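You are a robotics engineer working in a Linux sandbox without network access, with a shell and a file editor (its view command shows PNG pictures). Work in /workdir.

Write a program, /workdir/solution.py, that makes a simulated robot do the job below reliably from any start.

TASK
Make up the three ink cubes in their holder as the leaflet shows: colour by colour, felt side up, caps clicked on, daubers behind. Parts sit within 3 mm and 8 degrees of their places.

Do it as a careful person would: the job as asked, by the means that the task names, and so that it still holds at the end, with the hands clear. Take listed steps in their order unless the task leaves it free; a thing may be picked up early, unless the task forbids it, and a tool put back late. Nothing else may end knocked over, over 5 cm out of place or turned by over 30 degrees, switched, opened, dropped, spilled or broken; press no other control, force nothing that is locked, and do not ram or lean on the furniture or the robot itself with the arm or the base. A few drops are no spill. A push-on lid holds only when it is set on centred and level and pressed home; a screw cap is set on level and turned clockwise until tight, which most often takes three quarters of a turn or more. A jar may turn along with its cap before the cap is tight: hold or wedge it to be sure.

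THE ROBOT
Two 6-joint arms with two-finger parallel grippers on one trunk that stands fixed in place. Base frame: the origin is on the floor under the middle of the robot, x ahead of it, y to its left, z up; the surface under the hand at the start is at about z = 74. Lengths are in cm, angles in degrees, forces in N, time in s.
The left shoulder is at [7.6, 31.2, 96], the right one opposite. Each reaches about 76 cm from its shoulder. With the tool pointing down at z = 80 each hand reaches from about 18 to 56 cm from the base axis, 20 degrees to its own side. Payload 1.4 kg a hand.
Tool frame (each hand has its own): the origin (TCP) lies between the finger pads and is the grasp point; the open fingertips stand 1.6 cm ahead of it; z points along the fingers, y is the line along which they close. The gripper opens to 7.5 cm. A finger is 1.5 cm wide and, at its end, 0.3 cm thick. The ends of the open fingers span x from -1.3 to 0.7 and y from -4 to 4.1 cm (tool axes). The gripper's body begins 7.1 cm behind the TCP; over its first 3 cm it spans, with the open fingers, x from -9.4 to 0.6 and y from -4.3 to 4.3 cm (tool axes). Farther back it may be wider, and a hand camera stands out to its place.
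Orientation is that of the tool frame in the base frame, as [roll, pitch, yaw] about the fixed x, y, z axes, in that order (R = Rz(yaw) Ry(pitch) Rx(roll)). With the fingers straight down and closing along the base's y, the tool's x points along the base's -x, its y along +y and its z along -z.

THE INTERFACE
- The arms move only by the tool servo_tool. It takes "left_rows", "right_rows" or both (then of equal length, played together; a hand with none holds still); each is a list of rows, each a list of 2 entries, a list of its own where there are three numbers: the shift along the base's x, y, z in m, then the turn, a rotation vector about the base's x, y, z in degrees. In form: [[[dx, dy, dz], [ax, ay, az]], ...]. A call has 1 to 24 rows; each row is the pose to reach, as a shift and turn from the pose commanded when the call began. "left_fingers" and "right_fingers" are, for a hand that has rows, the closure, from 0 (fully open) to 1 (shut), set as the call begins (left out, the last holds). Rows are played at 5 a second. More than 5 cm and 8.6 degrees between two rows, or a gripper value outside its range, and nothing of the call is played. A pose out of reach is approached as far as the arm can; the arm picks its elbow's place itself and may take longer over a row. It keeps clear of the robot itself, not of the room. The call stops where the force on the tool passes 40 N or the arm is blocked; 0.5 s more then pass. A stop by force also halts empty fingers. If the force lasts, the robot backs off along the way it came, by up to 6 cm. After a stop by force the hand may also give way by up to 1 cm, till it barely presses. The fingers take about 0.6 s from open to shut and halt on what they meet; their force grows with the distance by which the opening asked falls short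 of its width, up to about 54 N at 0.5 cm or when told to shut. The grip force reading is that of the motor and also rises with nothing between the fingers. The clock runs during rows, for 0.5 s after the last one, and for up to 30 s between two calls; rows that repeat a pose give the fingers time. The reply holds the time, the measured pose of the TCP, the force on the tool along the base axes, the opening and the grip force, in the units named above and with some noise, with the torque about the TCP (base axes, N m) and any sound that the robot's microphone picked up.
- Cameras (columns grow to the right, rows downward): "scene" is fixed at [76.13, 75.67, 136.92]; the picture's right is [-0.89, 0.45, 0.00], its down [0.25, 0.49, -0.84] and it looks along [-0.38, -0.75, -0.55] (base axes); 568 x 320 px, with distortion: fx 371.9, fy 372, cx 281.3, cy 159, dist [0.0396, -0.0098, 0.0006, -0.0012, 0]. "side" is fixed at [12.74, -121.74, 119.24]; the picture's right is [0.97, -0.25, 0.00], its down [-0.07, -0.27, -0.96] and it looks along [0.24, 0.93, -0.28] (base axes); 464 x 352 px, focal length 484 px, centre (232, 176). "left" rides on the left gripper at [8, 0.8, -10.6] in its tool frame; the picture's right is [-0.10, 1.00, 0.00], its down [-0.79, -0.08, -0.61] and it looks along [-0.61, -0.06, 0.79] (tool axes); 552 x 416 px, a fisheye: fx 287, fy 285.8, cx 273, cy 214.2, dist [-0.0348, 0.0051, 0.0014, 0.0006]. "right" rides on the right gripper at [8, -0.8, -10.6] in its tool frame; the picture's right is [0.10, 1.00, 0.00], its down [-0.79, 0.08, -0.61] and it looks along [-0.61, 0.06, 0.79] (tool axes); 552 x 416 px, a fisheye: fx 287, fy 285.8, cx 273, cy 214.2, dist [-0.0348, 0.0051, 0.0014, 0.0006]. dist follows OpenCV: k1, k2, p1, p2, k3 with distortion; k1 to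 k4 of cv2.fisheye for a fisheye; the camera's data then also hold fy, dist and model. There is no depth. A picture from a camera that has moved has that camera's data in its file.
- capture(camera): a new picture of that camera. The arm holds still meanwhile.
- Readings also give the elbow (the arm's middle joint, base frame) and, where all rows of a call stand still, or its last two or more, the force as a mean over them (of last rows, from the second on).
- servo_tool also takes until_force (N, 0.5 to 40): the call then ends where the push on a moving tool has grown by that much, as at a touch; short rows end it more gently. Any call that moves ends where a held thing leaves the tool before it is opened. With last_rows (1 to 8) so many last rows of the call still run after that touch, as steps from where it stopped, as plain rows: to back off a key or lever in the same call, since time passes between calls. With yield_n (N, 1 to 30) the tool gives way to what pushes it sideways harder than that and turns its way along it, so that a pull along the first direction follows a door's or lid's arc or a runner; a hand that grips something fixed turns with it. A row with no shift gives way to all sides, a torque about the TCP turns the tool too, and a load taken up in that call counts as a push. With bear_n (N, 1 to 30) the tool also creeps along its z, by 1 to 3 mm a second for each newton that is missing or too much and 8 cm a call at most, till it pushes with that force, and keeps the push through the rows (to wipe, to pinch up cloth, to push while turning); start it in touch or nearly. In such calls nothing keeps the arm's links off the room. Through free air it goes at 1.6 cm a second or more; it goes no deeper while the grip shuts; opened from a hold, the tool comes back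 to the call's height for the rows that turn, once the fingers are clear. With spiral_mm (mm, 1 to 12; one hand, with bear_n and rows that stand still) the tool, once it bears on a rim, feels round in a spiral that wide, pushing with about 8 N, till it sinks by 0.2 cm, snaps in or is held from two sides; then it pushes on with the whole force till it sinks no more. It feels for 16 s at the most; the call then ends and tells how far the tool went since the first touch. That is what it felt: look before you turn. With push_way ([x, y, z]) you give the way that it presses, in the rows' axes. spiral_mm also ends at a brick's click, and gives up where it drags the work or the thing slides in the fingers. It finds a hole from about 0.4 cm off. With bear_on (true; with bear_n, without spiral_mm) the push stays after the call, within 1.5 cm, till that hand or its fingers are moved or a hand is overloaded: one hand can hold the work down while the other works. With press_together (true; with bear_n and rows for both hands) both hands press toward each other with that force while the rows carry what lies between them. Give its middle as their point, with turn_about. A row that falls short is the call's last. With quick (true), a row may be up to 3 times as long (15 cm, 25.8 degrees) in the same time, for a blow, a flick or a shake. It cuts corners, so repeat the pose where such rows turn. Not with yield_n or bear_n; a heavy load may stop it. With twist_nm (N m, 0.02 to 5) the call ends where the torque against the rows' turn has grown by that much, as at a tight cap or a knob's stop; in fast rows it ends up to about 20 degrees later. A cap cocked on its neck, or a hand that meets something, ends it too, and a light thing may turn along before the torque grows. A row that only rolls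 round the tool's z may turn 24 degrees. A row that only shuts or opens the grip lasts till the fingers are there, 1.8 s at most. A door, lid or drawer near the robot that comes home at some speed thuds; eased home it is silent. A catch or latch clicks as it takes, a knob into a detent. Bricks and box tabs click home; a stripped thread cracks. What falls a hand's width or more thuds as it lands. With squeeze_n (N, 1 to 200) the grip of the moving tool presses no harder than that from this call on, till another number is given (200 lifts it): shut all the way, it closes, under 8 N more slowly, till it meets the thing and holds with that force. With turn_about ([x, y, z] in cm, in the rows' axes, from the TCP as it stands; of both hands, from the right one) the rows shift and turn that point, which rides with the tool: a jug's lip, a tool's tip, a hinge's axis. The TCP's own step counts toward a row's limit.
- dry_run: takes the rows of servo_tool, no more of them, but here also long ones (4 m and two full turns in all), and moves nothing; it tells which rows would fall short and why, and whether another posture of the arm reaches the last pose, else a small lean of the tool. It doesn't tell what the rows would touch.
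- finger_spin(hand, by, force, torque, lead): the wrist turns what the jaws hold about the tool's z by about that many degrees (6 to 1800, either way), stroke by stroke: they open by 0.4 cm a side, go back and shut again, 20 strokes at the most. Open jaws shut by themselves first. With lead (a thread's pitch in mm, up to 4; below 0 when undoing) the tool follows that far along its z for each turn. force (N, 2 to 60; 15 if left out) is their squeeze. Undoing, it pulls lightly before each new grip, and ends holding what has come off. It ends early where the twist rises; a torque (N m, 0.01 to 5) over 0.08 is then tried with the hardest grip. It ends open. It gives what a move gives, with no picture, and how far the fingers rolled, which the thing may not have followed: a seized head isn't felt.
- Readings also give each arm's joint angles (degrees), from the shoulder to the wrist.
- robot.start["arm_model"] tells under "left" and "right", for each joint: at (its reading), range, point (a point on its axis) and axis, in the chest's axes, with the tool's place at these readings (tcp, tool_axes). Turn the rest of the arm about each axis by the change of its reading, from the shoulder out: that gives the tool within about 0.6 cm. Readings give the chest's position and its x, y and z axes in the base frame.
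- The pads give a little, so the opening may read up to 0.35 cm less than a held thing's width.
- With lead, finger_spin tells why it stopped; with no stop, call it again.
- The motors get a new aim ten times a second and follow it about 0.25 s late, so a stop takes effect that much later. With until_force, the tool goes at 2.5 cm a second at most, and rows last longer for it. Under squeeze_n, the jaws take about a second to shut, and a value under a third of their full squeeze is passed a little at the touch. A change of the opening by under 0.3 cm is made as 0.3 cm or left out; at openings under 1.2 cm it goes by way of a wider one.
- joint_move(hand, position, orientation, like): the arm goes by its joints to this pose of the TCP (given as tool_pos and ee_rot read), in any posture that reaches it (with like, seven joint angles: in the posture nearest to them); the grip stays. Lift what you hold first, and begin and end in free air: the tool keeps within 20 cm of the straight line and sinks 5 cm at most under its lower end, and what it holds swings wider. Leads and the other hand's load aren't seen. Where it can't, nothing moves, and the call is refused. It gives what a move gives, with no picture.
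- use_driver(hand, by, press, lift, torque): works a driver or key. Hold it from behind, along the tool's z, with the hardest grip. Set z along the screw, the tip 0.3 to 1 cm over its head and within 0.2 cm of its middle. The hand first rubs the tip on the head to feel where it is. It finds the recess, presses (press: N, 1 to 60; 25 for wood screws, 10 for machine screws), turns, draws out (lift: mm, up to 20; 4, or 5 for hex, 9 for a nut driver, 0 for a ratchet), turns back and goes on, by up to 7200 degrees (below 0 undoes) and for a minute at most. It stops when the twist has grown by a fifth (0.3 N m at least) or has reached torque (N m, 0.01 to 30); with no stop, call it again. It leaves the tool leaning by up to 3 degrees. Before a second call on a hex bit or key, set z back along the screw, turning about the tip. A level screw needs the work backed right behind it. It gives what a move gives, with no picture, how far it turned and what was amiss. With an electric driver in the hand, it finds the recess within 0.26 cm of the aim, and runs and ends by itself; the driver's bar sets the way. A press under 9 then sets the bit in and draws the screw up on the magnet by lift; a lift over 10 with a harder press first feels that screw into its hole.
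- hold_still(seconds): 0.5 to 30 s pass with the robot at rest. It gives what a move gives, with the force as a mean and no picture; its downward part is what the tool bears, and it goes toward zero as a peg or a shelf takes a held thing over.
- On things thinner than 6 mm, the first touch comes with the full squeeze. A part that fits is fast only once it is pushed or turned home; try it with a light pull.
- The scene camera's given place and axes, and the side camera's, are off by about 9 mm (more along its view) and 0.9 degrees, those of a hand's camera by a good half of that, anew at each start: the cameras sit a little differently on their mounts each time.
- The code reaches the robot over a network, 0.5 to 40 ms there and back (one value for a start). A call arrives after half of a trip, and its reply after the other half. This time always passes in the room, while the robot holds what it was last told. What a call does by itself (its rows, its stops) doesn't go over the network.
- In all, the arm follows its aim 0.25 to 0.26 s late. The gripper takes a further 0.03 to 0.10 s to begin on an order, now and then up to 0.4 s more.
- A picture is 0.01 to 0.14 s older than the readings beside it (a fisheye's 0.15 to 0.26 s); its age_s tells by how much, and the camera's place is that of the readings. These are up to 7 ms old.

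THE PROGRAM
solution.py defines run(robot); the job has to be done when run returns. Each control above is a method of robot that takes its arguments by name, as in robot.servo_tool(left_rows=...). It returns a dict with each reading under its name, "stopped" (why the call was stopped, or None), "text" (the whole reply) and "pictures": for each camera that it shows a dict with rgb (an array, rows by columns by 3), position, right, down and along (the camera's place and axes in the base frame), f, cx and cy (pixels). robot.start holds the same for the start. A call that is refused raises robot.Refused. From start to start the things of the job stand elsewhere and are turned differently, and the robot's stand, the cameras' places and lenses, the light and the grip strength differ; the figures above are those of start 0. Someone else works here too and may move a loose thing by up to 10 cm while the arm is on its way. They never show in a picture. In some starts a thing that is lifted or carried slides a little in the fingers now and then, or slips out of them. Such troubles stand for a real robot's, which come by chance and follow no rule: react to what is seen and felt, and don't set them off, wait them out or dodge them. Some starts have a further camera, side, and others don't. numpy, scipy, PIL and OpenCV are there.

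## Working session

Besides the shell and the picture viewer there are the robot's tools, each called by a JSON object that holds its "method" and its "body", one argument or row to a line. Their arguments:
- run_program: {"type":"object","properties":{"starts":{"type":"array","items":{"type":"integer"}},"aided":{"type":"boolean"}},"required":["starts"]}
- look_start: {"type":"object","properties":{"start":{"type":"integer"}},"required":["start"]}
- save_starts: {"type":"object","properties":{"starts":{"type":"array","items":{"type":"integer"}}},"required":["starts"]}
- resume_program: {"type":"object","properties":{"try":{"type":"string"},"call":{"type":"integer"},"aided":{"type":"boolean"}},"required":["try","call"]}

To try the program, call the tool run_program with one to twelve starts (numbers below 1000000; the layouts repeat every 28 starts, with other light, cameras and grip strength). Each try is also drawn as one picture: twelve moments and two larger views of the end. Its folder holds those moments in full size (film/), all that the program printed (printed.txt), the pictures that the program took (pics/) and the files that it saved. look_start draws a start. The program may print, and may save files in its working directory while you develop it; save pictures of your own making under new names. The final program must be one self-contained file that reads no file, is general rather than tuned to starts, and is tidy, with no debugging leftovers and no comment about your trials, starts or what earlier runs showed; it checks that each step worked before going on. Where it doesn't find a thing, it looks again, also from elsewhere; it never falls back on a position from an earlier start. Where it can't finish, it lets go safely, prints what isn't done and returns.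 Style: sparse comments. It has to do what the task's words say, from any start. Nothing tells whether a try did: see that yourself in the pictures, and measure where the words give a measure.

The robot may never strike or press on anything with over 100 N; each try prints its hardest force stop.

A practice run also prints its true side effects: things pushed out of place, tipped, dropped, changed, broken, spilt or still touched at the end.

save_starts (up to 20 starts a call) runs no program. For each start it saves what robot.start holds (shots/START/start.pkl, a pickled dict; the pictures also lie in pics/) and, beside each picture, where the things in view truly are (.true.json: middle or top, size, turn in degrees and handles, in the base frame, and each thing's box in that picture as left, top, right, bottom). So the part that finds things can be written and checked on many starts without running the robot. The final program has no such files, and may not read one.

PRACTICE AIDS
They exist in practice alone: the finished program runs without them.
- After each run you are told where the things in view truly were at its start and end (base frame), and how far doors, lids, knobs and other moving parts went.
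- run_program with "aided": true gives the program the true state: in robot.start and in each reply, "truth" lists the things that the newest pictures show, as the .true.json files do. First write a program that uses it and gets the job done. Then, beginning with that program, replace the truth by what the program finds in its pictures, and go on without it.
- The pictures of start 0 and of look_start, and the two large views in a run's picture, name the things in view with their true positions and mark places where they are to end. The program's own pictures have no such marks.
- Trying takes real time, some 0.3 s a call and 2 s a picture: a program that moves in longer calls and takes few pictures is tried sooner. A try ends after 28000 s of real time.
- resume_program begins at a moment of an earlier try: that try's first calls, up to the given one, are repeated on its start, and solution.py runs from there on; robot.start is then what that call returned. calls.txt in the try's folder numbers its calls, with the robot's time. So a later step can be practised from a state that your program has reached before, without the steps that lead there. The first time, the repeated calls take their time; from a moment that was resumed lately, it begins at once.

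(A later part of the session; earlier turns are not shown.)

```bash
cd /workdir; cat src/h_job.py
```

```text
# ---------------------------------------------------------------- the job

ORDER = [Name(colour, kind) for kind in KINDS for colour in COLOURS]
SQUEEZE = 30
LANE = 6.5
MOST_STEPS, MOST_SETBACKS = 60, 6
PRESSES = range(8, 40, 3)
# half width, tilt about each axis, distance kept from the walls, and pull against them (N)
DIP = {'base': (2.0, 5, 0.3, 2.0), 'felt': (1.4, 6, 0.28, 2.0), 'cap': (1.75, 4, -0.17, -1.2), 'dauber': (0.7, 7, 0.25, 1.2)}
SUNK = {'base': 0.45, 'felt': 0.45, 'cap': 0.33, 'dauber': 0.4}

Route = namedtuple('Route', 'cost arm take put')


class Job:
    def __init__(self, robot):
        self.robot = robot
        self.arms = [Arm(robot, hand) for hand in SIDE]
        self.scene = Scene(self.arms)
        self.held, self.sure = None, False
        self.last_place = None
        self.clicked, self.moved = set(), set()
        self.tried, self.setbacks = [], 0

    def use(self, arm):
        self.scene.use(arm)
        self.arm = arm
        return arm

    def done(self, name):
        return name in self.scene.seated and (name.kind != 'cap' or name in self.clicked)

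    # ------------------------------------------------------------ planning

    def seat_grips(self, name):
        """The (arm, pitch, grip) that can seat a part without leaning the hand more than needed."""
        goal = self.scene.seat(name)
        around = [(T, box) for T, box in self.scene.parts(name) if gap(T, goal)[0] > 2]
        grips = [(arm, pitch, best_grip(arm, name.kind, goal, pitch, around, (0.8,), lambda T: abs(heading_of(T)) / 90))
                 for pitch in range(0, 46, 5) for arm in self.arms]
        grips = [choice for choice in grips if choice[2]]
        if not grips:
            raise Trouble('its seat is out of reach')
        return [choice for choice in grips if choice[1] <= max(30, grips[0][1] + 5)]

    def retries(self, tool):
        """The cost of a grip for being like those that were tried before."""
        return 1.5 * sum(shift < 2 and turn < 8 for shift, turn in (gap(tool, T) for T in self.tried))

    def route(self, name, start, puts):
        """The cheapest way to take a part for one of the (arm, pitch, grip) that put it somewhere, or None."""
        obstacles, routes = self.scene.obstacles(name), []
        for arm, pitch, put in puts:
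            take = best_grip(arm, name.kind, start, pitch, obstacles, (1.8, 1.2, 0.7), self.retries)
            if take:
                routes.append(Route(take.cost + (put.cost if put else 0) + abs(pitch) / 15, arm, take, put))
        return min(routes, key=lambda route: route.cost, default=None)

    def fetch_route(self, name, start, pitches=range(-10, 46, 5)):
        """Any way to take a part, or None."""
        return self.route(name, start, [(arm, pitch, None) for arm in self.arms for pitch in pitches])

    def staging_grip(self, name, face, pitch):
        """The tool pose that sets a part down where it is easy to take for its seat, or for another quarter turn."""
        arm, scene, puts, obstacles = self.arm, self.scene, self.seat_grips(name), self.scene.obstacles(name)
        seater = min(puts, key=lambda choice: choice[2].cost + choice[1] / 15)[0]
        spots, room = scene.free_spots(name)
        strain = sum(abs(np.linalg.norm((spots - a.foot)[:, :2], axis=1) - 42).clip(5) for a in (arm, seater))
        for spot in spots[np.argsort(strain - 3 * room.clip(0, 8))]:
            goal = upright(*spot, bearing(arm.outward(spot)))
            for yaws in ((90,), (270,)) if face else (None,):
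                leans = (pitch, *LEANS) if face else (pitch,)
                grips = [best_grip(arm, name.kind, goal, lean, obstacles, (1.5,), yaws=yaws) for lean in leans]
                if all(put and put.cost < 4 for put in grips) and (face or self.route(name, goal, puts)):
                    return grips[0].tool
        raise Trouble('there is no room to set it down')

    def rescue_route(self, name, T):
        """The way to take a fallen part that gets it nearest to upright, or None."""
        shape, obstacles = SHAPES[name.kind], self.scene.obstacles(name)
        middle, routes = apply(T, (shape.height / 2 - 0.2 * (name.kind == 'base')) * UP), []
        axes = [unit(cross(UP, T[:3, 2]))] if name.kind == 'dauber' else T[:3, :2].T
        yaws = [bearing(axis) + side for axis in axes if abs(axis[2]) < 0.55 for side in (-90, 90)]

        def liking(tool):
            face, _, tilt = landing(pitch_of(inv(T) @ tool))
            return abs(face) / 15 + tilt / 5 + abs(pitch_of(tool)) / 15 + self.retries(tool)

        for rise in (0, 0.25) if name.kind == 'dauber' else (0, 0.3, 0.6, 0.9):
            frame = pose((*middle[:2], max(middle[2] - 0.5, TABLE + 0.5) + rise - GRIP_LEVEL[name.kind]))
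            for arm in self.arms:
                for pitch in np.linspace(*LEANS, 15):
                    take = best_grip(arm, name.kind, frame, pitch, obstacles, (2.8, 2, 1.2), liking, yaws)
                    if take:
                        routes.append(Route(take.cost + 3 * rise, arm, take, None))
        return min(routes, key=lambda route: route.cost, default=None)

    # ------------------------------------------------------------ taking and setting down

    def pick(self, name, route):
        arm, take, scene, shape = self.use(route.arm), route.take, self.scene, SHAPES[name.kind]
        heading, pitch = heading_of(take.tool), pitch_of(take.tool)
        trace('  pick', arm.hand, take.tool[:3, 3], 'heading %.0f pitch %.0f open %.1f cost %.1f' % (heading, pitch, take.opening, route.cost))  # dev
        self.tried.append(take.tool)
        arm.travel(arm.raised(take.tool, take.tool[2, 3] + 5), CARRY_LEVEL + 2, opening=7.5)
        for rise in (shape.height - GRIP_LEVEL[name.kind] + 0.8, 0):
            part = facing_way(name.kind, scene.sight(arm, name), heading)
            target = part @ grip_pose(name.kind, 0, pitch)
            shift, turn = gap(target, take.tool)
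            cramped = arm.margin(target) < 2 or clearance(target, take.opening, scene.obstacles(name)) < 0.02
            if shift > 2.5 or turn > 20 or cramped:
                self.tried.pop()
                raise Trouble('the grip has to be planned anew')
            arm.reach(arm.raised(target, target[2, 3] + rise), 0.3 if rise else 0.15, 0.8, opening=take.opening)
        self.close(name, take.opening)
        del scene.loose[name]
        self.held = inv(arm.tool) @ upright(*part[:3, 3], heading_of(arm.tool))
        self.held[1, 3] = 0
        arm.rise(4)
        self.feel(name, arm.look(), (0.2, 0.15, 0.12, 0.5, 0.7, 0.8), (8, 5, 3, 1.5, 1.5, 1.5))

    def close(self, name, opening):
        self.sure = False
        self.arm.grip(0, 6, squeeze_n=SQUEEZE)
        if not self.holds(name):
            self.arm.grip(opening)
            raise Trouble('the grip missed')

    def holds(self, name):
        return abs(self.arm.width + 0.08 - SHAPES[name.kind].width) < 0.3

    def feel(self, name, view, sigma, spans):
        """Measure how the part sits between the fingers, where it may have slid."""
        if not self.holds(name):
            raise Trouble('it slipped out')
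        expected = self.arm.tool @ self.held
        kept = fit_part(view, name, expected, sigma, spans=spans)
        slid = fit_part(view, name, expected, (0.5, 0.1, 0.5, 1, 6, 1), spans=(14, 10, 8, 5, 3, 1.5, 1.5, 1.5))
        fit = slid if slid.share > kept.share + 0.1 else kept
        trace('   held', kept.found, kept.sought, twist(inv(expected) @ kept.T), '| slid', slid.found, slid.sought, twist(inv(expected) @ slid.T), 'SLID' * (fit is slid), 'w', self.arm.width, level=1 + (kept.share > 0.85))  # dev
        if fit.found < 12 or fit.share < 0.65:
            raise Trouble('it sits oddly in the fingers')
        self.held, self.sure = inv(self.arm.tool) @ fit.T, True

    def rescue(self, name, route):
        """Take a part that has fallen over or lies on the holder."""
        arm, take = self.use(route.arm), route.take
        self.tried.append(take.tool)
        part = self.scene.loose.pop(name)
        trace('  rescue', arm.hand, take.tool[:3, 3], 'heading %.0f pitch %.0f open %.1f' % (heading_of(take.tool), pitch_of(take.tool), take.opening), np.array(landing(pitch_of(inv(part) @ take.tool))))  # dev
        arm.travel(arm.raised(take.tool, take.tool[2, 3] + 3.5), CARRY_LEVEL + 3, opening=take.opening)
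        arm.reach(take.tool, 0.25, 1.5)
        self.close(name, take.opening)
        self.held = inv(arm.tool) @ part
        arm.rise(4)

    def above(self, name, tool, level):
        """The tool pose shifted so that the held part's lowest point is at a level."""
        return shifted(tool, (level - SHAPES[name.kind].lowest(tool @ self.held)) * UP)

    def carry(self, name, tool):
        self.arm.travel(tool, self.above(name, tool, CARRY_LEVEL)[2, 3])

    def lower(self, name):
        """Put the held part on what is under it and let go."""
        self.arm.descend()
        part = self.arm.tool @ self.held
        trace('   lowered', part[:3, 3], 'tilt %.1f' % tilt_of(part))  # dev
        self.release(name, 1.5)
        if self.sure and stands(part):
            self.scene.loose[name] = upright(*part[:2, 3], TABLE, yaw_of(part))

    def release(self, name, room):
        arm = self.arm
        arm.relax()
        arm.grip(SHAPES[name.kind].width + room)
        self.lose(name)
        arm.rise(4)

    def lose(self, name):
        self.last_place, self.held = SHAPES[name.kind].centre(self.arm.tool @ self.held), None

    def set_down(self, name):
        for _ in range(3):
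            tool = self.staging_grip(name, *landing(pitch_of(inv(self.held)))[:2])
            trace('  set down', self.arm.hand, tool[:3, 3], 'heading %.0f pitch %.0f' % (heading_of(tool), pitch_of(tool)))  # dev
            self.carry(name, self.above(name, tool, TABLE + 5.5))
            self.scene.note(self.arm.look())
            self.scene.loose.pop(name, None)
            spot = SHAPES[name.kind].centre(tool @ self.held)
            if all(distance_to(box, apply(inv(T), spot)) > 3 for T, box in self.scene.obstacles(name)):
                self.arm.move(self.above(name, tool, TABLE + 2))
                return self.lower(name)
        raise Trouble('there is no room to set it down')

    def make_room(self, name):
        """Move aside a part that stands beside this one or between it and the arm; False if there is none to move."""
        scene, spot = self.scene, self.last_place
        lane = spot - np.outer(range(0, 11, 2), scene.nearest_arm(spot).outward(spot))
        distances = {other: np.linalg.norm((lane - T[:3, 3])[:, :2], axis=1).min()
                     for other, T in scene.loose.items() if other != name and other not in self.moved and stands(T)}

        def gone(other):
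            T = scene.loose.get(other)
            return other in scene.seated or T is not None and stands(T) and gap(T, start)[0] > 4

        for other in sorted(distances, key=distances.get):
            start = scene.loose[other]
            if distances[other] < LANE + 2 * self.setbacks and self.fetch_route(other, start):
                self.moved.add(other)
                self.pursue(other, gone, aside=True)
                return True
        return False

    def drag(self, name):
        """Draw a part that no grip fits to a better place, in short strokes of the shut fingers."""
        scene = self.scene
        spot = scene.loose[name][:3, 3]
        arm = self.use(scene.nearest_arm(spot))
        trace('  drag', arm.hand, spot)  # dev
        above = scene.close_look(arm, spot, 0, 0, (21, 26, 32, 40, 50))
        if above is None:
            raise Trouble('it is out of reach')
        scene.look_from(arm, above)
        for _ in range(8):
            start = scene.sight(arm, name)
            route = self.fetch_route(name, start, range(-10, 36, 5))
            if route and route.cost < 6:
                return
            way, tool = self.stroke(name)
            if np.linalg.norm((tool - arm.tool)[:2, 3]) > 6 or gap(tool, arm.tool)[1] > 30 or arm.width > 1:
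                arm.travel(arm.raised(tool, tool[2, 3] + 5), CARRY_LEVEL + 2, opening=0)
            else:
                arm.move(arm.raised(tool, arm.tool[2, 3]))
                arm.draw(tool, 3 * way)
                scene.loose[name] = shifted(start, 2.1 * way)

    def nudge(self, name):
        """Give a fallen part that no grip fits one stroke; it may roll, so it has to be found again."""
        arm = self.use(self.scene.nearest_arm(self.last_place))
        way, tool = self.stroke(name)
        del self.scene.loose[name]
        arm.travel(arm.raised(tool, tool[2, 3] + 5), CARRY_LEVEL + 2, opening=0)
        arm.draw(tool, 4.5 * way)
        self.last_place = self.last_place + 3 * way

    def stroke(self, name):
        """A way toward where a part can be taken, and the tool's pose with the fingertips hooked on it."""
        arm, shape, start, obstacles = self.arm, SHAPES[name.kind], self.scene.loose[name], self.scene.obstacles(name)
        middle, low, standing, ways = shape.centre(start), shape.lowest(start), stands(start), []
        outward, roll = arm.outward(middle), -90 * np.sign(middle[1])
        level, slacks = (shape.height - 0.8, (0.7, 0.3, -0.2)) if standing else (0.8, (1.2, 0.8))
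        walls = self.scene.parts(name) if low > TABLE + 1 else obstacles

        def room(shift):
            return min((distance_to(box, apply(inv(T), np.r_[middle[:2], low + 1] + shift)) for T, box in walls), default=np.inf)

        for turn in range(-180, 180, 30):
            way = -upright(0, 0, 0, turn)[:3, :3] @ outward
            behind = 1 / (2 * abs(way @ start[:3, :3]) / (shape.width, shape.width, shape.height)).max()
            edge = np.r_[middle[:2], low + level] - way * (-1.2 if standing and name.kind == 'base' else behind)
            tools = (touch_pose(edge - slack * way, bearing(outward), pitch, roll * (pitch > 25))
                     for slack in slacks for pitch in range(6, 67, 4))
            tool = next((T for T in tools if arm.margin(T) > 4 and clearance(T, 0, obstacles) > 0.3), None)
            for length in () if tool is None else (2.5, 5, 7.5, 10):
                cramped = room(length * way) < min(0.7 * shape.width, room(0) - 0.4)
                if cramped or clearance(shifted(tool, length * way), 0, obstacles) < 0.3:
                    break
                end = shifted(start, length * way)
                route = self.fetch_route(name, end, (0, 10, 20, 30)) if standing else self.rescue_route(name, end)
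                ways.append((route.cost + length / 2 if route else 60 + length * way @ outward, way, tool))
        if not ways:
            raise Trouble('it is out of reach or hemmed in')
        trace('   by', *min(ways, key=lambda way: way[0])[:2])  # dev
        return min(ways, key=lambda way: way[0])[1:]

    # ------------------------------------------------------------ seating

    def seat(self, name, put):
        arm, scene, shape = self.arm, self.scene, SHAPES[name.kind]
        holder, depth = scene.holder, ENTRY_LEVEL[name.kind] - SEAT_LEVEL[name.kind]

        def seat():
            return facing_way(name.kind, scene.seat(name, holder), heading_of(put.tool))

        def bearings(view, spread):
            found = scene.local_holder(view, holder, spread, [(arm.tool @ self.held, shape.box)])
            if found is None:
                raise Trouble('the holder is not seen well')
            return found

        trace('  seat', arm.hand, 'heading %.0f margin %.0f' % (heading_of(put.tool), arm.margin(put.tool)), 'tip', '%.2f' % apply(inv(self.held), (0.5, 0, 1.6))[2])  # dev
        if apply(inv(self.held), (0.5, 0, 1.6))[2] < depth - 0.3:
            raise Trouble('it is held too low')
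        self.carry(name, shifted(seat(), (depth + 2.2) * UP) @ inv(self.held))
        arm.snapped = False
        for _ in range(3):
            view = arm.look()
            self.feel(name, view, (0.05, 0.05, 0.05, 0.3, 0.3, 0.3), (1.5,) * 3)
            holder = bearings(view, 0.6)
            self.insert(name, seat(), depth)
            holder = bearings(arm.look(), 0.3)
            offset = inv(seat()) @ arm.tool @ self.held
            trace('   sunk', twist(offset))  # dev
            if not self.holds(name):
                raise Trouble('it slipped out')
            if offset[2, 3] < SUNK[name.kind] and tilt_of(offset) < 3.5 or arm.snapped:
                break
            arm.relax()
            arm.move(shifted(seat(), (depth + 2.2) * UP) @ inv(self.held))
        else:
            raise Trouble('it does not go in')
        self.release(name, 0.8)
        scene.seated.add(name)
        if arm.snapped:
            self.clicked.add(name)
        if scene.seated_height(name, [scene.aligned(arm.look(), holder)]) > PROUD:
            trace('   DOUBT')  # dev
            scene.seated.remove(name)

    def insert(self, name, seat, depth):
        """Dip one corner into the opening, draw it against two walls, and stand the part up as it sinks."""
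        arm, (half, tilt, inset, pull) = self.arm, DIP[name.kind]
        square = inv(seat) @ self.scene.holder
        way = square[:3, :3] @ np.r_[np.sign(apply(inv(self.scene.holder), arm.foot)[:2]), 0]

        def tool_at(inset, level, tilt):
            part = pose(way * (half - inset) + level * UP, tilt * cross(UP, way)) @ pose(-way * half)
            return seat @ part @ inv(self.held)

        def push(*steps):
            path = [arm.pressing(tool_at(*place), seat[:3, :3] @ (way * side - UP * down), apply(seat, place[1] * UP))
                    for *place, side, down in steps]
            if not arm.follow(path, 0.5):
                raise Trouble(arm.reply['stopped'] or 'its seat is out of reach')
            trace('      push', twist(inv(seat) @ arm.tool @ self.held), 'corner', apply(inv(seat) @ arm.tool @ self.held, way * half) - way * half - (0, 0, depth), level=2)  # dev

        arm.reach(tool_at(inset, depth + 0.3, tilt), 0.12, 0.6)
        push((inset, depth - 0.2, tilt, 0, 1.2))
        push((0, depth - 0.3, tilt, pull, 1.5))
        push((0, max(depth - 0.55, 0), tilt / 2, pull, 2.5), (0, 0, 0, pull, 3), (0, 0, 0, 0, 4))

    def press(self, name):
        """Push a cap home with the shut fingers."""
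        scene, height = self.scene, SHAPES['cap'].height
        spot = apply(scene.seat(name), height * UP)
        choices = [(arm, bearing(arm.outward(spot)), pitch) for arm in self.arms for pitch in range(8, 45, 3)]
        choices = [(arm, *turn) for arm, *turn in choices if arm.margin(touch_pose(spot, *turn)) > 12]
        if not choices:
            raise Trouble('it is out of reach')
        arm, heading, pitch = min(choices, key=lambda choice: choice[2] - 6 * (choice[0] is self.arm))
        self.use(arm)
        trace('  press', arm.hand, 'pitch', pitch)  # dev
        arm.travel(touch_pose(spot + 3 * UP, heading, pitch), CARRY_LEVEL + 1, opening=0)
        holder = scene.local_holder(arm.look(), scene.holder, 0.6)
        if holder is None:
            raise Trouble('the holder is not seen well')
        spot = apply(scene.seat(name, holder), (height + 0.2) * UP)
        tool = touch_pose(spot, heading, pitch)
        arm.reach(shifted(tool, 0.4 * UP), 0.2, 0.8)
        arm.snapped = False
        arm.follow([arm.pressing(tool, -2 * UP, spot)], 0.4)
        for force in PRESSES:
            going = arm.follow([arm.pressing(tool, -force * UP, spot)], 1.0)
            trace('      force', force, arm.reply[arm.hand + '_contact_force'], twist(inv(tool) @ arm.tool), level=1 + (going and not arm.snapped))  # dev
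            if arm.snapped or not going:
                break
        arm.follow([arm.joints(shifted(tool, 0.5 * UP))], 2)
        arm.rise(3)
        arm.move(shifted(tool, 3 * UP))
        if scene.seated_height(name, [scene.aligned(arm.look(), holder)]) > 0.08 and not arm.snapped:
            scene.seated.remove(name)
            raise Trouble('it did not click')
        self.clicked.add(name)

    # ------------------------------------------------------------ the whole

    def advance(self, name, aside):
        """Take the next step that brings a part toward its seat, or only aside."""
        scene = self.scene
        if self.held is not None:
            self.set_down(name)
        elif name in scene.seated:
            self.press(name)
        elif name not in scene.loose:
            scene.search(name, self.last_place)
        else:
            start = scene.loose[name]
            self.last_place = SHAPES[name.kind].centre(start)
            self.clicked.discard(name)
            take, pull = (self.pick, self.drag) if stands(start) else (self.rescue, self.nudge)
            if stands(start):
                route = None if aside else self.route(name, start, self.seat_grips(name))
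                route = route or self.fetch_route(name, start)
            else:
                route = self.rescue_route(name, start)
            if route:
                take(name, route)
                if route.put:
                    self.seat(name, route.put)
            elif aside or not self.make_room(name):
                pull(name)

    def attempt(self, title, step, *args):
        """Do a step; if it goes wrong, say so, get the hands clear and give False."""
        try:
            step(*args)
            return True
        except (Trouble, self.robot.Refused) as trouble:
            print(f'{title}: {trouble}')
            trace('  TROUBLE', trouble)  # dev
            for arm in self.arms:
                arm.recover()
            return False

    def pursue(self, name, finished, aside=False):
        """Take steps with a part till it is finished; if too many fail in a row, put it down and give False."""
        title, self.setbacks = ' '.join(name), 0
        mark = len(_TRACE); trace(*name, *['ASIDE'] * aside)  # dev
        self.last_place, self.scene.plate, self.tried = self.scene.seat(name)[:3, 3], self.scene.holder, []
        for _ in range(MOST_STEPS):
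            self.setbacks = 0 if self.attempt(title, self.advance, name, aside) else self.setbacks + 1
            if self.held is not None and not self.holds(name):
                self.lose(name)
            if finished(name):
                return True
            if self.setbacks >= MOST_SETBACKS:
                break
            if sum('TROUBLE' in line for line in _TRACE[mark:]) > 9: break  # dev
        if self.held is not None:
            self.attempt(title, self.set_down, name)
        if self.held is not None:
            self.attempt(title, self.lower, name)
        return False

    def install(self, name):
        self.moved = set()
        return self.pursue(name, self.done)

    def install_all(self):
        return all(self.install(name) for name in ORDER if not self.done(name))

    def work(self):
        surveyed = any(self.attempt('survey', self.scene.survey) for _ in range(2))
        if surveyed and self.install_all():
            self.attempt('inspection', self.scene.inspect)
            self.install_all()
        for arm in self.arms:
            self.attempt('parking', arm.park)
        left = [' '.join(name) for name in ORDER if not self.done(name)]
        if left:
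            print('Not done:', ', '.join(left))


def run(robot):
    Job(robot).work()
```

```bash
cd /workdir; ls runs | tail -20; cat tmp/tr.sh; cat tmp/devwrap.py; cat tmp/crops.py
```

```text
037_start75
037_start76
037_start77
037_start78
038_start45
038_start63
038_start74
038_start77
039_start79
039_start80
039_start81
039_start82
039_start83
039_start84
039_start85
039_start86
039_start87
039_start88
039_start89
039_start90
#!/bin/bash
# tr.sh RUN... : the unusual lines of a trace
for r in "$@"; do echo "== $r"; grep -v '^\.' /workdir/runs/$r/trace.txt | grep -E 'TROUBLE|ASIDE|!!|DOUBT|noted|gap|unsettled|drag|SLID|survey|sight |holder |Error|File|set down' | grep -v 'heard: snap' | cut -c1-170; done


import pickle, time, traceback, io
np.set_printoptions(precision=2, suppress=True, linewidth=200, floatmode='fixed')
_run = run
_TRACE = []; _LOG = []; _DUMP = []
def trace(*a, level=1):
    b = io.StringIO(); print(*a, file=b, end=''); _TRACE.append('%s%4d %s' % ('.' if level > 1 else ' ', len(_LOG) - 1, b.getvalue()))
class _Rec:
    def __init__(s, robot):
        s.robot = robot; s.start = robot.start; s.Refused = robot.Refused; _LOG.append(('start', {}, robot.start))
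    def __getattr__(s, n):
        def f(**k):
            r = getattr(s.robot, n)(**k)
            _LOG.append((n, k, r))
            if n != 'capture':
                ex = [l for l in r['text'].split('\n') if l and not l.startswith(('t:', 'left_', 'right_', 'chest', 'left joints', 'right joints', 'stops so far', 'stopped in'))]
                if ex or r['stopped']: trace('  !!', r['stopped'], ex)
            return r
        return f
def run(robot):
    del _TRACE[:], _LOG[:], _DUMP[:]
    rec = _Rec(robot); t0 = time.process_time()
    try: _run(rec)
    except Exception: print(traceback.format_exc()); trace(traceback.format_exc())
    print('calls', len(_LOG), 'pics', sum(l[0] == 'capture' for l in _LOG), 'cpu %.0f' % (time.process_time() - t0))
    if 'fake' not in robot.start:
        pickle.dump(_LOG, open('log.pkl', 'wb')); pickle.dump([(tuple(d[0]), *d[1:4], {tuple(k): v for k, v in d[4].items()}, {tuple(k) for k in d[5]}) for d in _DUMP], open('dump.pkl', 'wb')); open('trace.txt', 'w').write('\n'.join(_TRACE) + '\n')
import sys,json,glob,os,cv2,numpy as np
run,spot,lo,hi,out=sys.argv[1],np.array(eval(sys.argv[2])),int(sys.argv[3]),int(sys.argv[4]),sys.argv[5]
tiles=[]
for f in sorted(glob.glob(f'/workdir/runs/{run}/pics/*.json')):
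    n=int(os.path.basename(f)[:3]); d=json.load(open(f))
    if not lo<=n<=hi or d.get('model')!='fisheye': continue
    p=np.array([d['right'],d['down'],d['along']])@(spot-d['position']); r=np.hypot(*p[:2]); a=np.arctan2(r,p[2])
    px=p[:2]/r*a*(1+d['dist'][0]*a*a)*d['f']+(d['cx'],d['cy']); dist=np.linalg.norm(p)
    if dist>36 or not(20<px[0]<530 and 10<px[1]<330): continue
    im=cv2.imread(f[:-5]+'.png'); h=int(287*5.5/dist)
    t=cv2.resize(cv2.getRectSubPix(im,(2*h,2*h),tuple(px)),(230,230),interpolation=cv2.INTER_CUBIC)
    cv2.putText(t,os.path.basename(f)[:-5],(3,14),0,0.5,(0,0,255),1); tiles.append(t)
tiles=tiles[:30]; tiles+=[0*tiles[0]]*(-len(tiles)%6)
cv2.imwrite(out,np.vstack([np.hstack(tiles[i:i+6]) for i in range(0,len(tiles),6)])); print(len(tiles))
```

```bash
cd /workdir; cat src/g_scene.py; cat runs/039_start85/printed.txt; cat runs/039_start83/printed.txt; ls runs/039_start85
```

```text
# ---------------------------------------------------------------- knowing where things are

TABLE_LOOKS = ((34, 36, 0, 0), (55, 42, 10, 12), (66, 26, -10, 25), (62, 8, -25, 22), (50, 4, -20, 12), (36, 8, -25, 0))
FOUND = {'base': 22, 'felt': 5, 'cap': 22, 'dauber': 5}
PROUD = 0.35
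HOLDER_LOOKS = ((-45, 15), (-8, 0), (33, 0), (33, 25), (68, 15))


class Scene:
    """The holder, the loose parts and the seated ones, as far as the hand cameras have shown them."""

    def __init__(self, arms):
        self.arms = arms
        self.holder = self.plate = None
        self.loose = {}
        self.seated = set()

    def use(self, arm):
        for other in self.arms:
            if other is not arm:
                other.park()

    def seat(self, name, holder=None):
        holder = self.holder if holder is None else holder
        return holder @ pose((DAUBER_ROW * (name.kind == 'dauber'), COLUMN[name.colour], SEAT_LEVEL[name.kind]))

    def poses(self, holder=None):
        return {**self.loose, **{name: self.seat(name, holder) for name in self.seated}}

    def parts(self, but=None, holder=None):
        """Poses and boxes of the parts."""
        return [(T, SHAPES[name.kind].box) for name, T in self.poses(holder).items() if name != but]

    def obstacles(self, but):
        return self.parts(but, self.plate) + [(self.plate, PLATE)]

    def look_from(self, arm, tool):
        self.use(arm)
        try:
            arm.travel(tool, TABLE + 12, opening=7.5)
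        except Trouble:
            arm.recover()
        return arm.look()

    def table_looks(self, arm):
        return [look_pose((x, y * arm.side, TABLE), yaw * arm.side, pitch, 33) for x, y, yaw, pitch in TABLE_LOOKS]

    def close_look(self, arm, spot, turn, least_pitch, distances):
        """A pose from which the arm sees a spot well, turned from the straight way to it; None if there is none."""
        heading = bearing(arm.outward(spot))
        poses = (look_pose(spot, heading + share * turn * arm.side, pitch, distance)
                 for distance in distances for share in (1, 0.6) for pitch in range(least_pitch, 36, 5))
        return next((T for T in poses if arm.margin(T) > 6 and T[2, 3] > TABLE + 9.5 and clearance(T, 7.5, ()) > 0
                     and past_leaflet(apply(T, hand_points(7.5)), LEAFLET_FOOT) < 0), None)

    def survey(self):
        """Find the holder, calibrate both arms on it, and find the parts."""
        views, sights, tips = [], [], {}

        def visit(arm, tool):
            view = self.look_from(arm, tool)
            views.append((arm, view))
            for guess in (self.holder, None):
                fit = fit_holder(view, find_holder(view) if guess is None else guess, 1.0)
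                trace('   visit', arm.hand, guess is None, fit.found, fit.sought, level=2)  # dev
                if fit.found > 60 and fit.share > 0.75:
                    sights.append((arm, view, fit))
                    self.holder = calibrate(self.arms, view.camera @ fit.T, sights, tips)
                if fit.share > 0.75 or guess is None or fit.sought < 60:
                    return

        for arm in self.arms:
            for tool in self.table_looks(arm):
                visit(arm, tool)
            own = [view for a, view in views if a is arm]
            guesses = own[0].project(apply(inv(arm.mount), tip_points(7.5)))
            found = [[p for p in (find_tip(view, guess) for view in own) if p is not None] for guess in guesses]
            if min(map(len, found)) > 2:
                tips[arm] = own[0].rays([np.median(p, 0) for p in found])
        if self.holder is None:
            raise Trouble('the holder was not found')
        for arm in self.arms[::-1]:
            for turn, pitch in HOLDER_LOOKS:
                tool = self.close_look(arm, self.holder[:3, 3] + (2, 0, 0), turn, pitch, (23, 30, 38, 46))
                if tool is not None:
                    visit(arm, tool)
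        self.holder = self.plate = calibrate(self.arms, self.holder, sights, tips)
        for arm, view in views:
            view.camera = arm.true_camera(view.reading, arm.errors)
        self.loose = self.agreed([view for _, view in views])
        trace('survey', twist(self.holder), len(self.loose), 'sights', [a.hand[0] for a, _, _ in sights].count('l'), len(sights), 'tips', len(tips))  # dev

    def sightings(self, view):
        for name, T, score in sight_parts(view):
            if name not in self.seated and distance_to(PLATE, apply(inv(self.holder), T[:3, 3] + UP)) > 0.3:
                yield name, T, (score - 0.68) * min(30 / np.linalg.norm(T[:3, 3] - view.camera[:3, 3]), 1.5) ** 2

    def agreed(self, views):
        """For each part, the sighting that the pictures back best; the leaflet's drawings show up by their parallax."""
        seen = [(*sighting, view.camera) for view in views for sighting in self.sightings(view)]
        ranked = []
        for name, T, weight, camera in seen:
            backing = np.array([(w, gap(C, camera)[0]) for n, P, w, C in seen if n == name and gap(P, T)[0] < 1.5])
            if T[0, 3] < LEAFLET_FOOT or backing[:, 1].max() > 10:
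                ranked.append((weight + backing[:, 0].sum(), name, T))
        parts = {}
        for _, name, T in sorted(ranked, key=lambda row: -row[0]):
            if name not in parts and all(gap(T, P)[0] > 2 for P in parts.values()):
                parts[name] = T
        return parts

    def taken(self, T, but):
        return any(gap(T, P)[0] < 2 for name, P in self.loose.items() if name != but)

    def note(self, view):
        """Take over what a picture shows clearly."""
        for name, T, weight in sorted(self.sightings(view), key=lambda sighting: sighting[2]):
            same = name in self.loose and gap(T, self.loose[name])[0] < 3
            if weight > 0.15 and not self.taken(T, name) and (same or T[0, 3] < LEAFLET_FOOT):
                if name not in self.loose or gap(T, self.loose[name])[0] > 1.5: trace('   noted', *name, T[:3, 3], 'was', self.loose[name][:3, 3] if name in self.loose else None, '%.2f' % weight)  # dev
                self.loose[name] = T

    def local_holder(self, view, guess, spread, hiding=()):
        """The holder as this picture shows it, which cancels the arm's error nearby; None if it doesn't."""
        fit = fit_holder(view, guess, spread, self.parts(holder=guess) + list(hiding))
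        trace('   holder', fit.found, fit.sought, twist(inv(guess) @ view.camera @ fit.T), level=1 + (fit.share > 0.85 and fit.found > 60))  # dev
        return view.camera @ fit.T if fit.found > 35 and fit.share > 0.7 else None

    def sight(self, arm, name):
        """A close look at a loose part; gives its pose, which stays as it was if other things hide it."""
        view, known = arm.look(), self.loose[name]
        self.note(view)
        if self.near_holder(known[:3, 3], 10):
            plate = self.local_holder(view, self.holder, 0.8)
            self.plate = self.holder if plate is None else plate
        fits = [fit_part(view, name, guess, (0.7, 0.7, 0.6, 0.6, 0.6, 8), self.obstacles(name), spans + (8, 5, 3, 1.5, 1.5, 1.5))
                for guess, spans in ((self.loose[name], ()), (known, (16, 11)))]
        fit = max(fits, key=lambda fit: 3 * fit.found - 2 * fit.sought)
        trace('   sight', fit.found, fit.sought, twist(inv(known) @ fit.T), 'z %.2f' % fit.T[2, 3], level=1 + (fit.share > 0.85))  # dev
        if fit.sought >= 20 and fit.share < 0.7:
            del self.loose[name]
            raise Trouble('it is not where it was')
        self.loose[name] = upright(*fit.T[:3, 3], yaw_of(fit.T)) if fit.sought >= 20 else known
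        return self.loose[name]

    def stray(self, view, name):
        """Which pixels in a part's colour or its plain colour neither the ground nor the other parts account for."""
        own, plain = (view.label == label for label in labels_of(name))
        pixels = np.argwhere(own | plain)
        own, eye = own[own | plain], view.camera[:3, 3]
        ends = view.on_level(pixels[:, ::-1], TABLE)

        def behind(T, box, grow):
            return blocked(apply(inv(T), ends), apply(inv(T), eye), box, grow)

        on_holder = apply(inv(self.holder), view.on_level(pixels[:, ::-1], HOLDER_TOP))
        framed = abs(off_pockets(on_holder)[name.colour] - FRAME / 2) < FRAME
        if name.kind == 'dauber':
            known = np.where(own, framed, behind(self.holder, PLATE, 0.4))
        else:
            known = np.where(own, framed, ~behind(self.holder, PLATE, -0.4) & ~white_patches(view)[tuple(pixels.T)])
        for other, T in self.poses().items():
            if other != name:
                alike = np.where(own, other.colour == name.colour, other.kind != 'base')
                known |= alike & behind(T, SHAPES[other.kind].box, 0.2 if other in self.seated else 0.7)
        mask = np.zeros(view.label.shape, np.uint8)
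        mask[tuple(pixels[~known].T)] = 1
        return mask & (cv2.boxFilter(mask, -1, (3, 3), normalize=False) > 4)

    def clues(self, view, name):
        table = (pose((50, 0, TABLE)), block(90, -10, -0.4))
        return Clues(view, name, self.stray(view, name), self.parts(name) + [(self.holder, PLATE), table])

    def near_holder(self, spot, distance):
        return distance_to(PLATE, apply(inv(self.holder), np.r_[spot[:2], HOLDER_TOP])) <= distance

    def aligned(self, view, guess=None):
        """The view with its camera moved so that the holder, if it shows, is in its known place."""
        plate = self.local_holder(view, self.holder if guess is None else guess, 0.8 if guess is None else 0.4)
        if plate is not None:
            view.camera = self.holder @ inv(plate) @ view.camera
        return view

    def nearest_arm(self, spot):
        return min(self.arms, key=lambda arm: np.linalg.norm(spot - arm.foot))

    def locate(self, name, spot):
        """Look at a spot from three sides; True if the part is there, whichever way up."""
        arm, spot = self.nearest_arm(spot), np.r_[spot[:2], TABLE + 1.5 + 2 * self.near_holder(spot, 0)]
        tools = [self.close_look(arm, spot, turn, 0, (20, 25, 32, 40)) for turn in (-55, 0, 55)]
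        views = [self.look_from(arm, tool) for tool in tools if tool is not None]
        views = list(map(self.aligned, views)) if self.near_holder(spot, 10) else views
        if len(views) < 2:
            return False
        _DUMP.append((name, spot, [(v.index, v.camera) for v in views], self.holder, dict(self.loose), set(self.seated)))  # dev
        self.plate, seat = self.holder, self.seat(name)
        height = self.seated_height(name, views) if np.linalg.norm((spot - seat[:3, 3])[:2]) < 4 else np.inf
        if height < PROUD:
            self.seated.add(name)
            return True
        score, T = fit_fallen([self.clues(view, name) for view in views], name.kind, spot, self.holder, seat)
        trace('   locate', spot, len(views), 'score %.0f' % score, SHAPES[name.kind].centre(T), 'axis', T[:3, 2], 'yaw %.0f' % yaw_of(T))  # dev
        afloat = SHAPES[name.kind].lowest(T) > TABLE + 1.2 and not self.near_holder(T[:3, 3], 2)
        if score > FOUND[name.kind] and not afloat:
            self.loose[name] = upright(*T[:2, 3], TABLE, yaw_of(T)) if stands(T) else T
        elif height < np.inf:
            self.loose[name] = shifted(seat, height * UP)
        return name in self.loose

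    def suspects(self, name, near):
        """Yields spots where a part may be: first near where it was last, then all over the table, then by the leaflet."""
        first, far = self.nearest_arm(near), []
        looks = [(first, self.close_look(first, np.r_[near[:2], TABLE], 0, 0, (30, 38, 46)))]
        looks += [(arm, tool) for arm in sorted(self.arms, key=lambda arm: arm is not first) for tool in self.table_looks(arm)]
        for arm, tool in (look for look in looks if look[1] is not None):
            view = self.aligned(self.look_from(arm, tool))
            _, spots, areas = blobs_of(view, self.stray(view, name) & ((view.label < WOOD) | (name.kind == 'felt')))
            spots = [spot for spot, area in zip(spots[1:], areas[1:]) if area > 0.3 and 12 < spot[0] < 82 and abs(spot[1]) < 62]
            spots.sort(key=lambda spot: np.linalg.norm(spot - near))
            trace('   strays', np.array(spots)[:4, :2].ravel() if spots else None)  # dev
            far += [spot for spot in spots if spot[0] >= LEAFLET_FOOT]
            yield from [spot for spot in spots if spot[0] < LEAFLET_FOOT or np.linalg.norm(spot - near) < 4][:3]
            if self.near_holder(near, 0):
                yield near
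        yield from sorted(far, key=lambda spot: np.linalg.norm(spot - near))[:6]

    def search(self, name, near):
        tried = []
        for spot in self.suspects(name, near):
            if all(np.linalg.norm((spot - old)[:2]) > 3 for old in tried):
                tried.append(spot)
                if self.locate(name, spot):
                    return
        raise Trouble('it was not found')

    def seated_height(self, name, views):
        """How far a part stands above its seat in aligned views; infinite if they don't show it there."""
        seat = self.seat(name)
        if name.kind == 'felt':
            # its edges are much like those of the empty base, but the hollow is gone and none of its white shows
            masks = [(view.label == WHITE) & ~ndimage.maximum_filter(view.label == WOOD, 7) for view in views]
            spots = [view.on_level(np.argwhere(mask)[:, ::-1], HOLDER_TOP + 1.5) for view, mask in zip(views, masks)]
            white = max((abs(apply(inv(seat), points)[:, :2]).max(1) < 2).sum() for points in spots)
            filled = np.mean([self.clues(view, name).support(seat[None]) for view in views])
            trace('   seated', *name, 'white', white, 'filled %.0f' % filled)  # dev
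            return np.inf if filled < -5 else 0.5 * (white > 20)
        # of a base, only the rim of its hollow stands out against the painted frame
        edges, least = (all_lines, 0.85) if name.kind == 'base' else (visible_edges, 0.48)
        guess = shifted(seat, 0.1 * (name.kind == 'cap') * UP)
        fits = [fit_part(view, name, guess, (0.08, 0.08, 0.15, 1, 1, 1), [(self.holder, PLATE)], (1.5,) * 4, edges)
                for view in views]
        found, sought, height = np.mean([(fit.found, fit.sought, fit.T[2, 3] - seat[2, 3]) for fit in fits], 0)
        trace('   seated', *name, '%.0f %.0f %.2f z %.2f' % (found, sought, found / max(sought, 1), height))  # dev
        return height if found > least * max(sought, 28) else np.inf

    def inspect(self):
        """Look the holder over, and forget each cap and dauber that isn't seen in its seat."""
        for colour in COLOURS:
            spot = apply(self.holder, (DAUBER_ROW / 2, COLUMN[colour], 1))
            arm = self.nearest_arm(spot)
            tool = self.close_look(arm, spot, 0, 0, (18, 22, 26, 32, 40))
            views = [] if tool is None else [self.aligned(self.look_from(arm, tool))]
            self.seated -= {name for name in (Name(colour, 'cap'), Name(colour, 'dauber'))
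                            if not views or self.seated_height(name, views) > PROUD}

    def free_spots(self, name):
        """Spots on the table, with the room round them."""
        spots = np.array([(x, y, TABLE) for x in range(28, 62, 2) for y in range(-44, 45, 2)])
        room = np.min([distance_to(box, apply(inv(T), spots + UP)) for T, box in self.obstacles(name)], 0)
        return spots[room > 4], room[room > 4]
orange felt: it was not found
orange felt: it does not go in
orange felt: it does not go in
calls.txt
film
film.png
pics
printed.txt
solution.py
```

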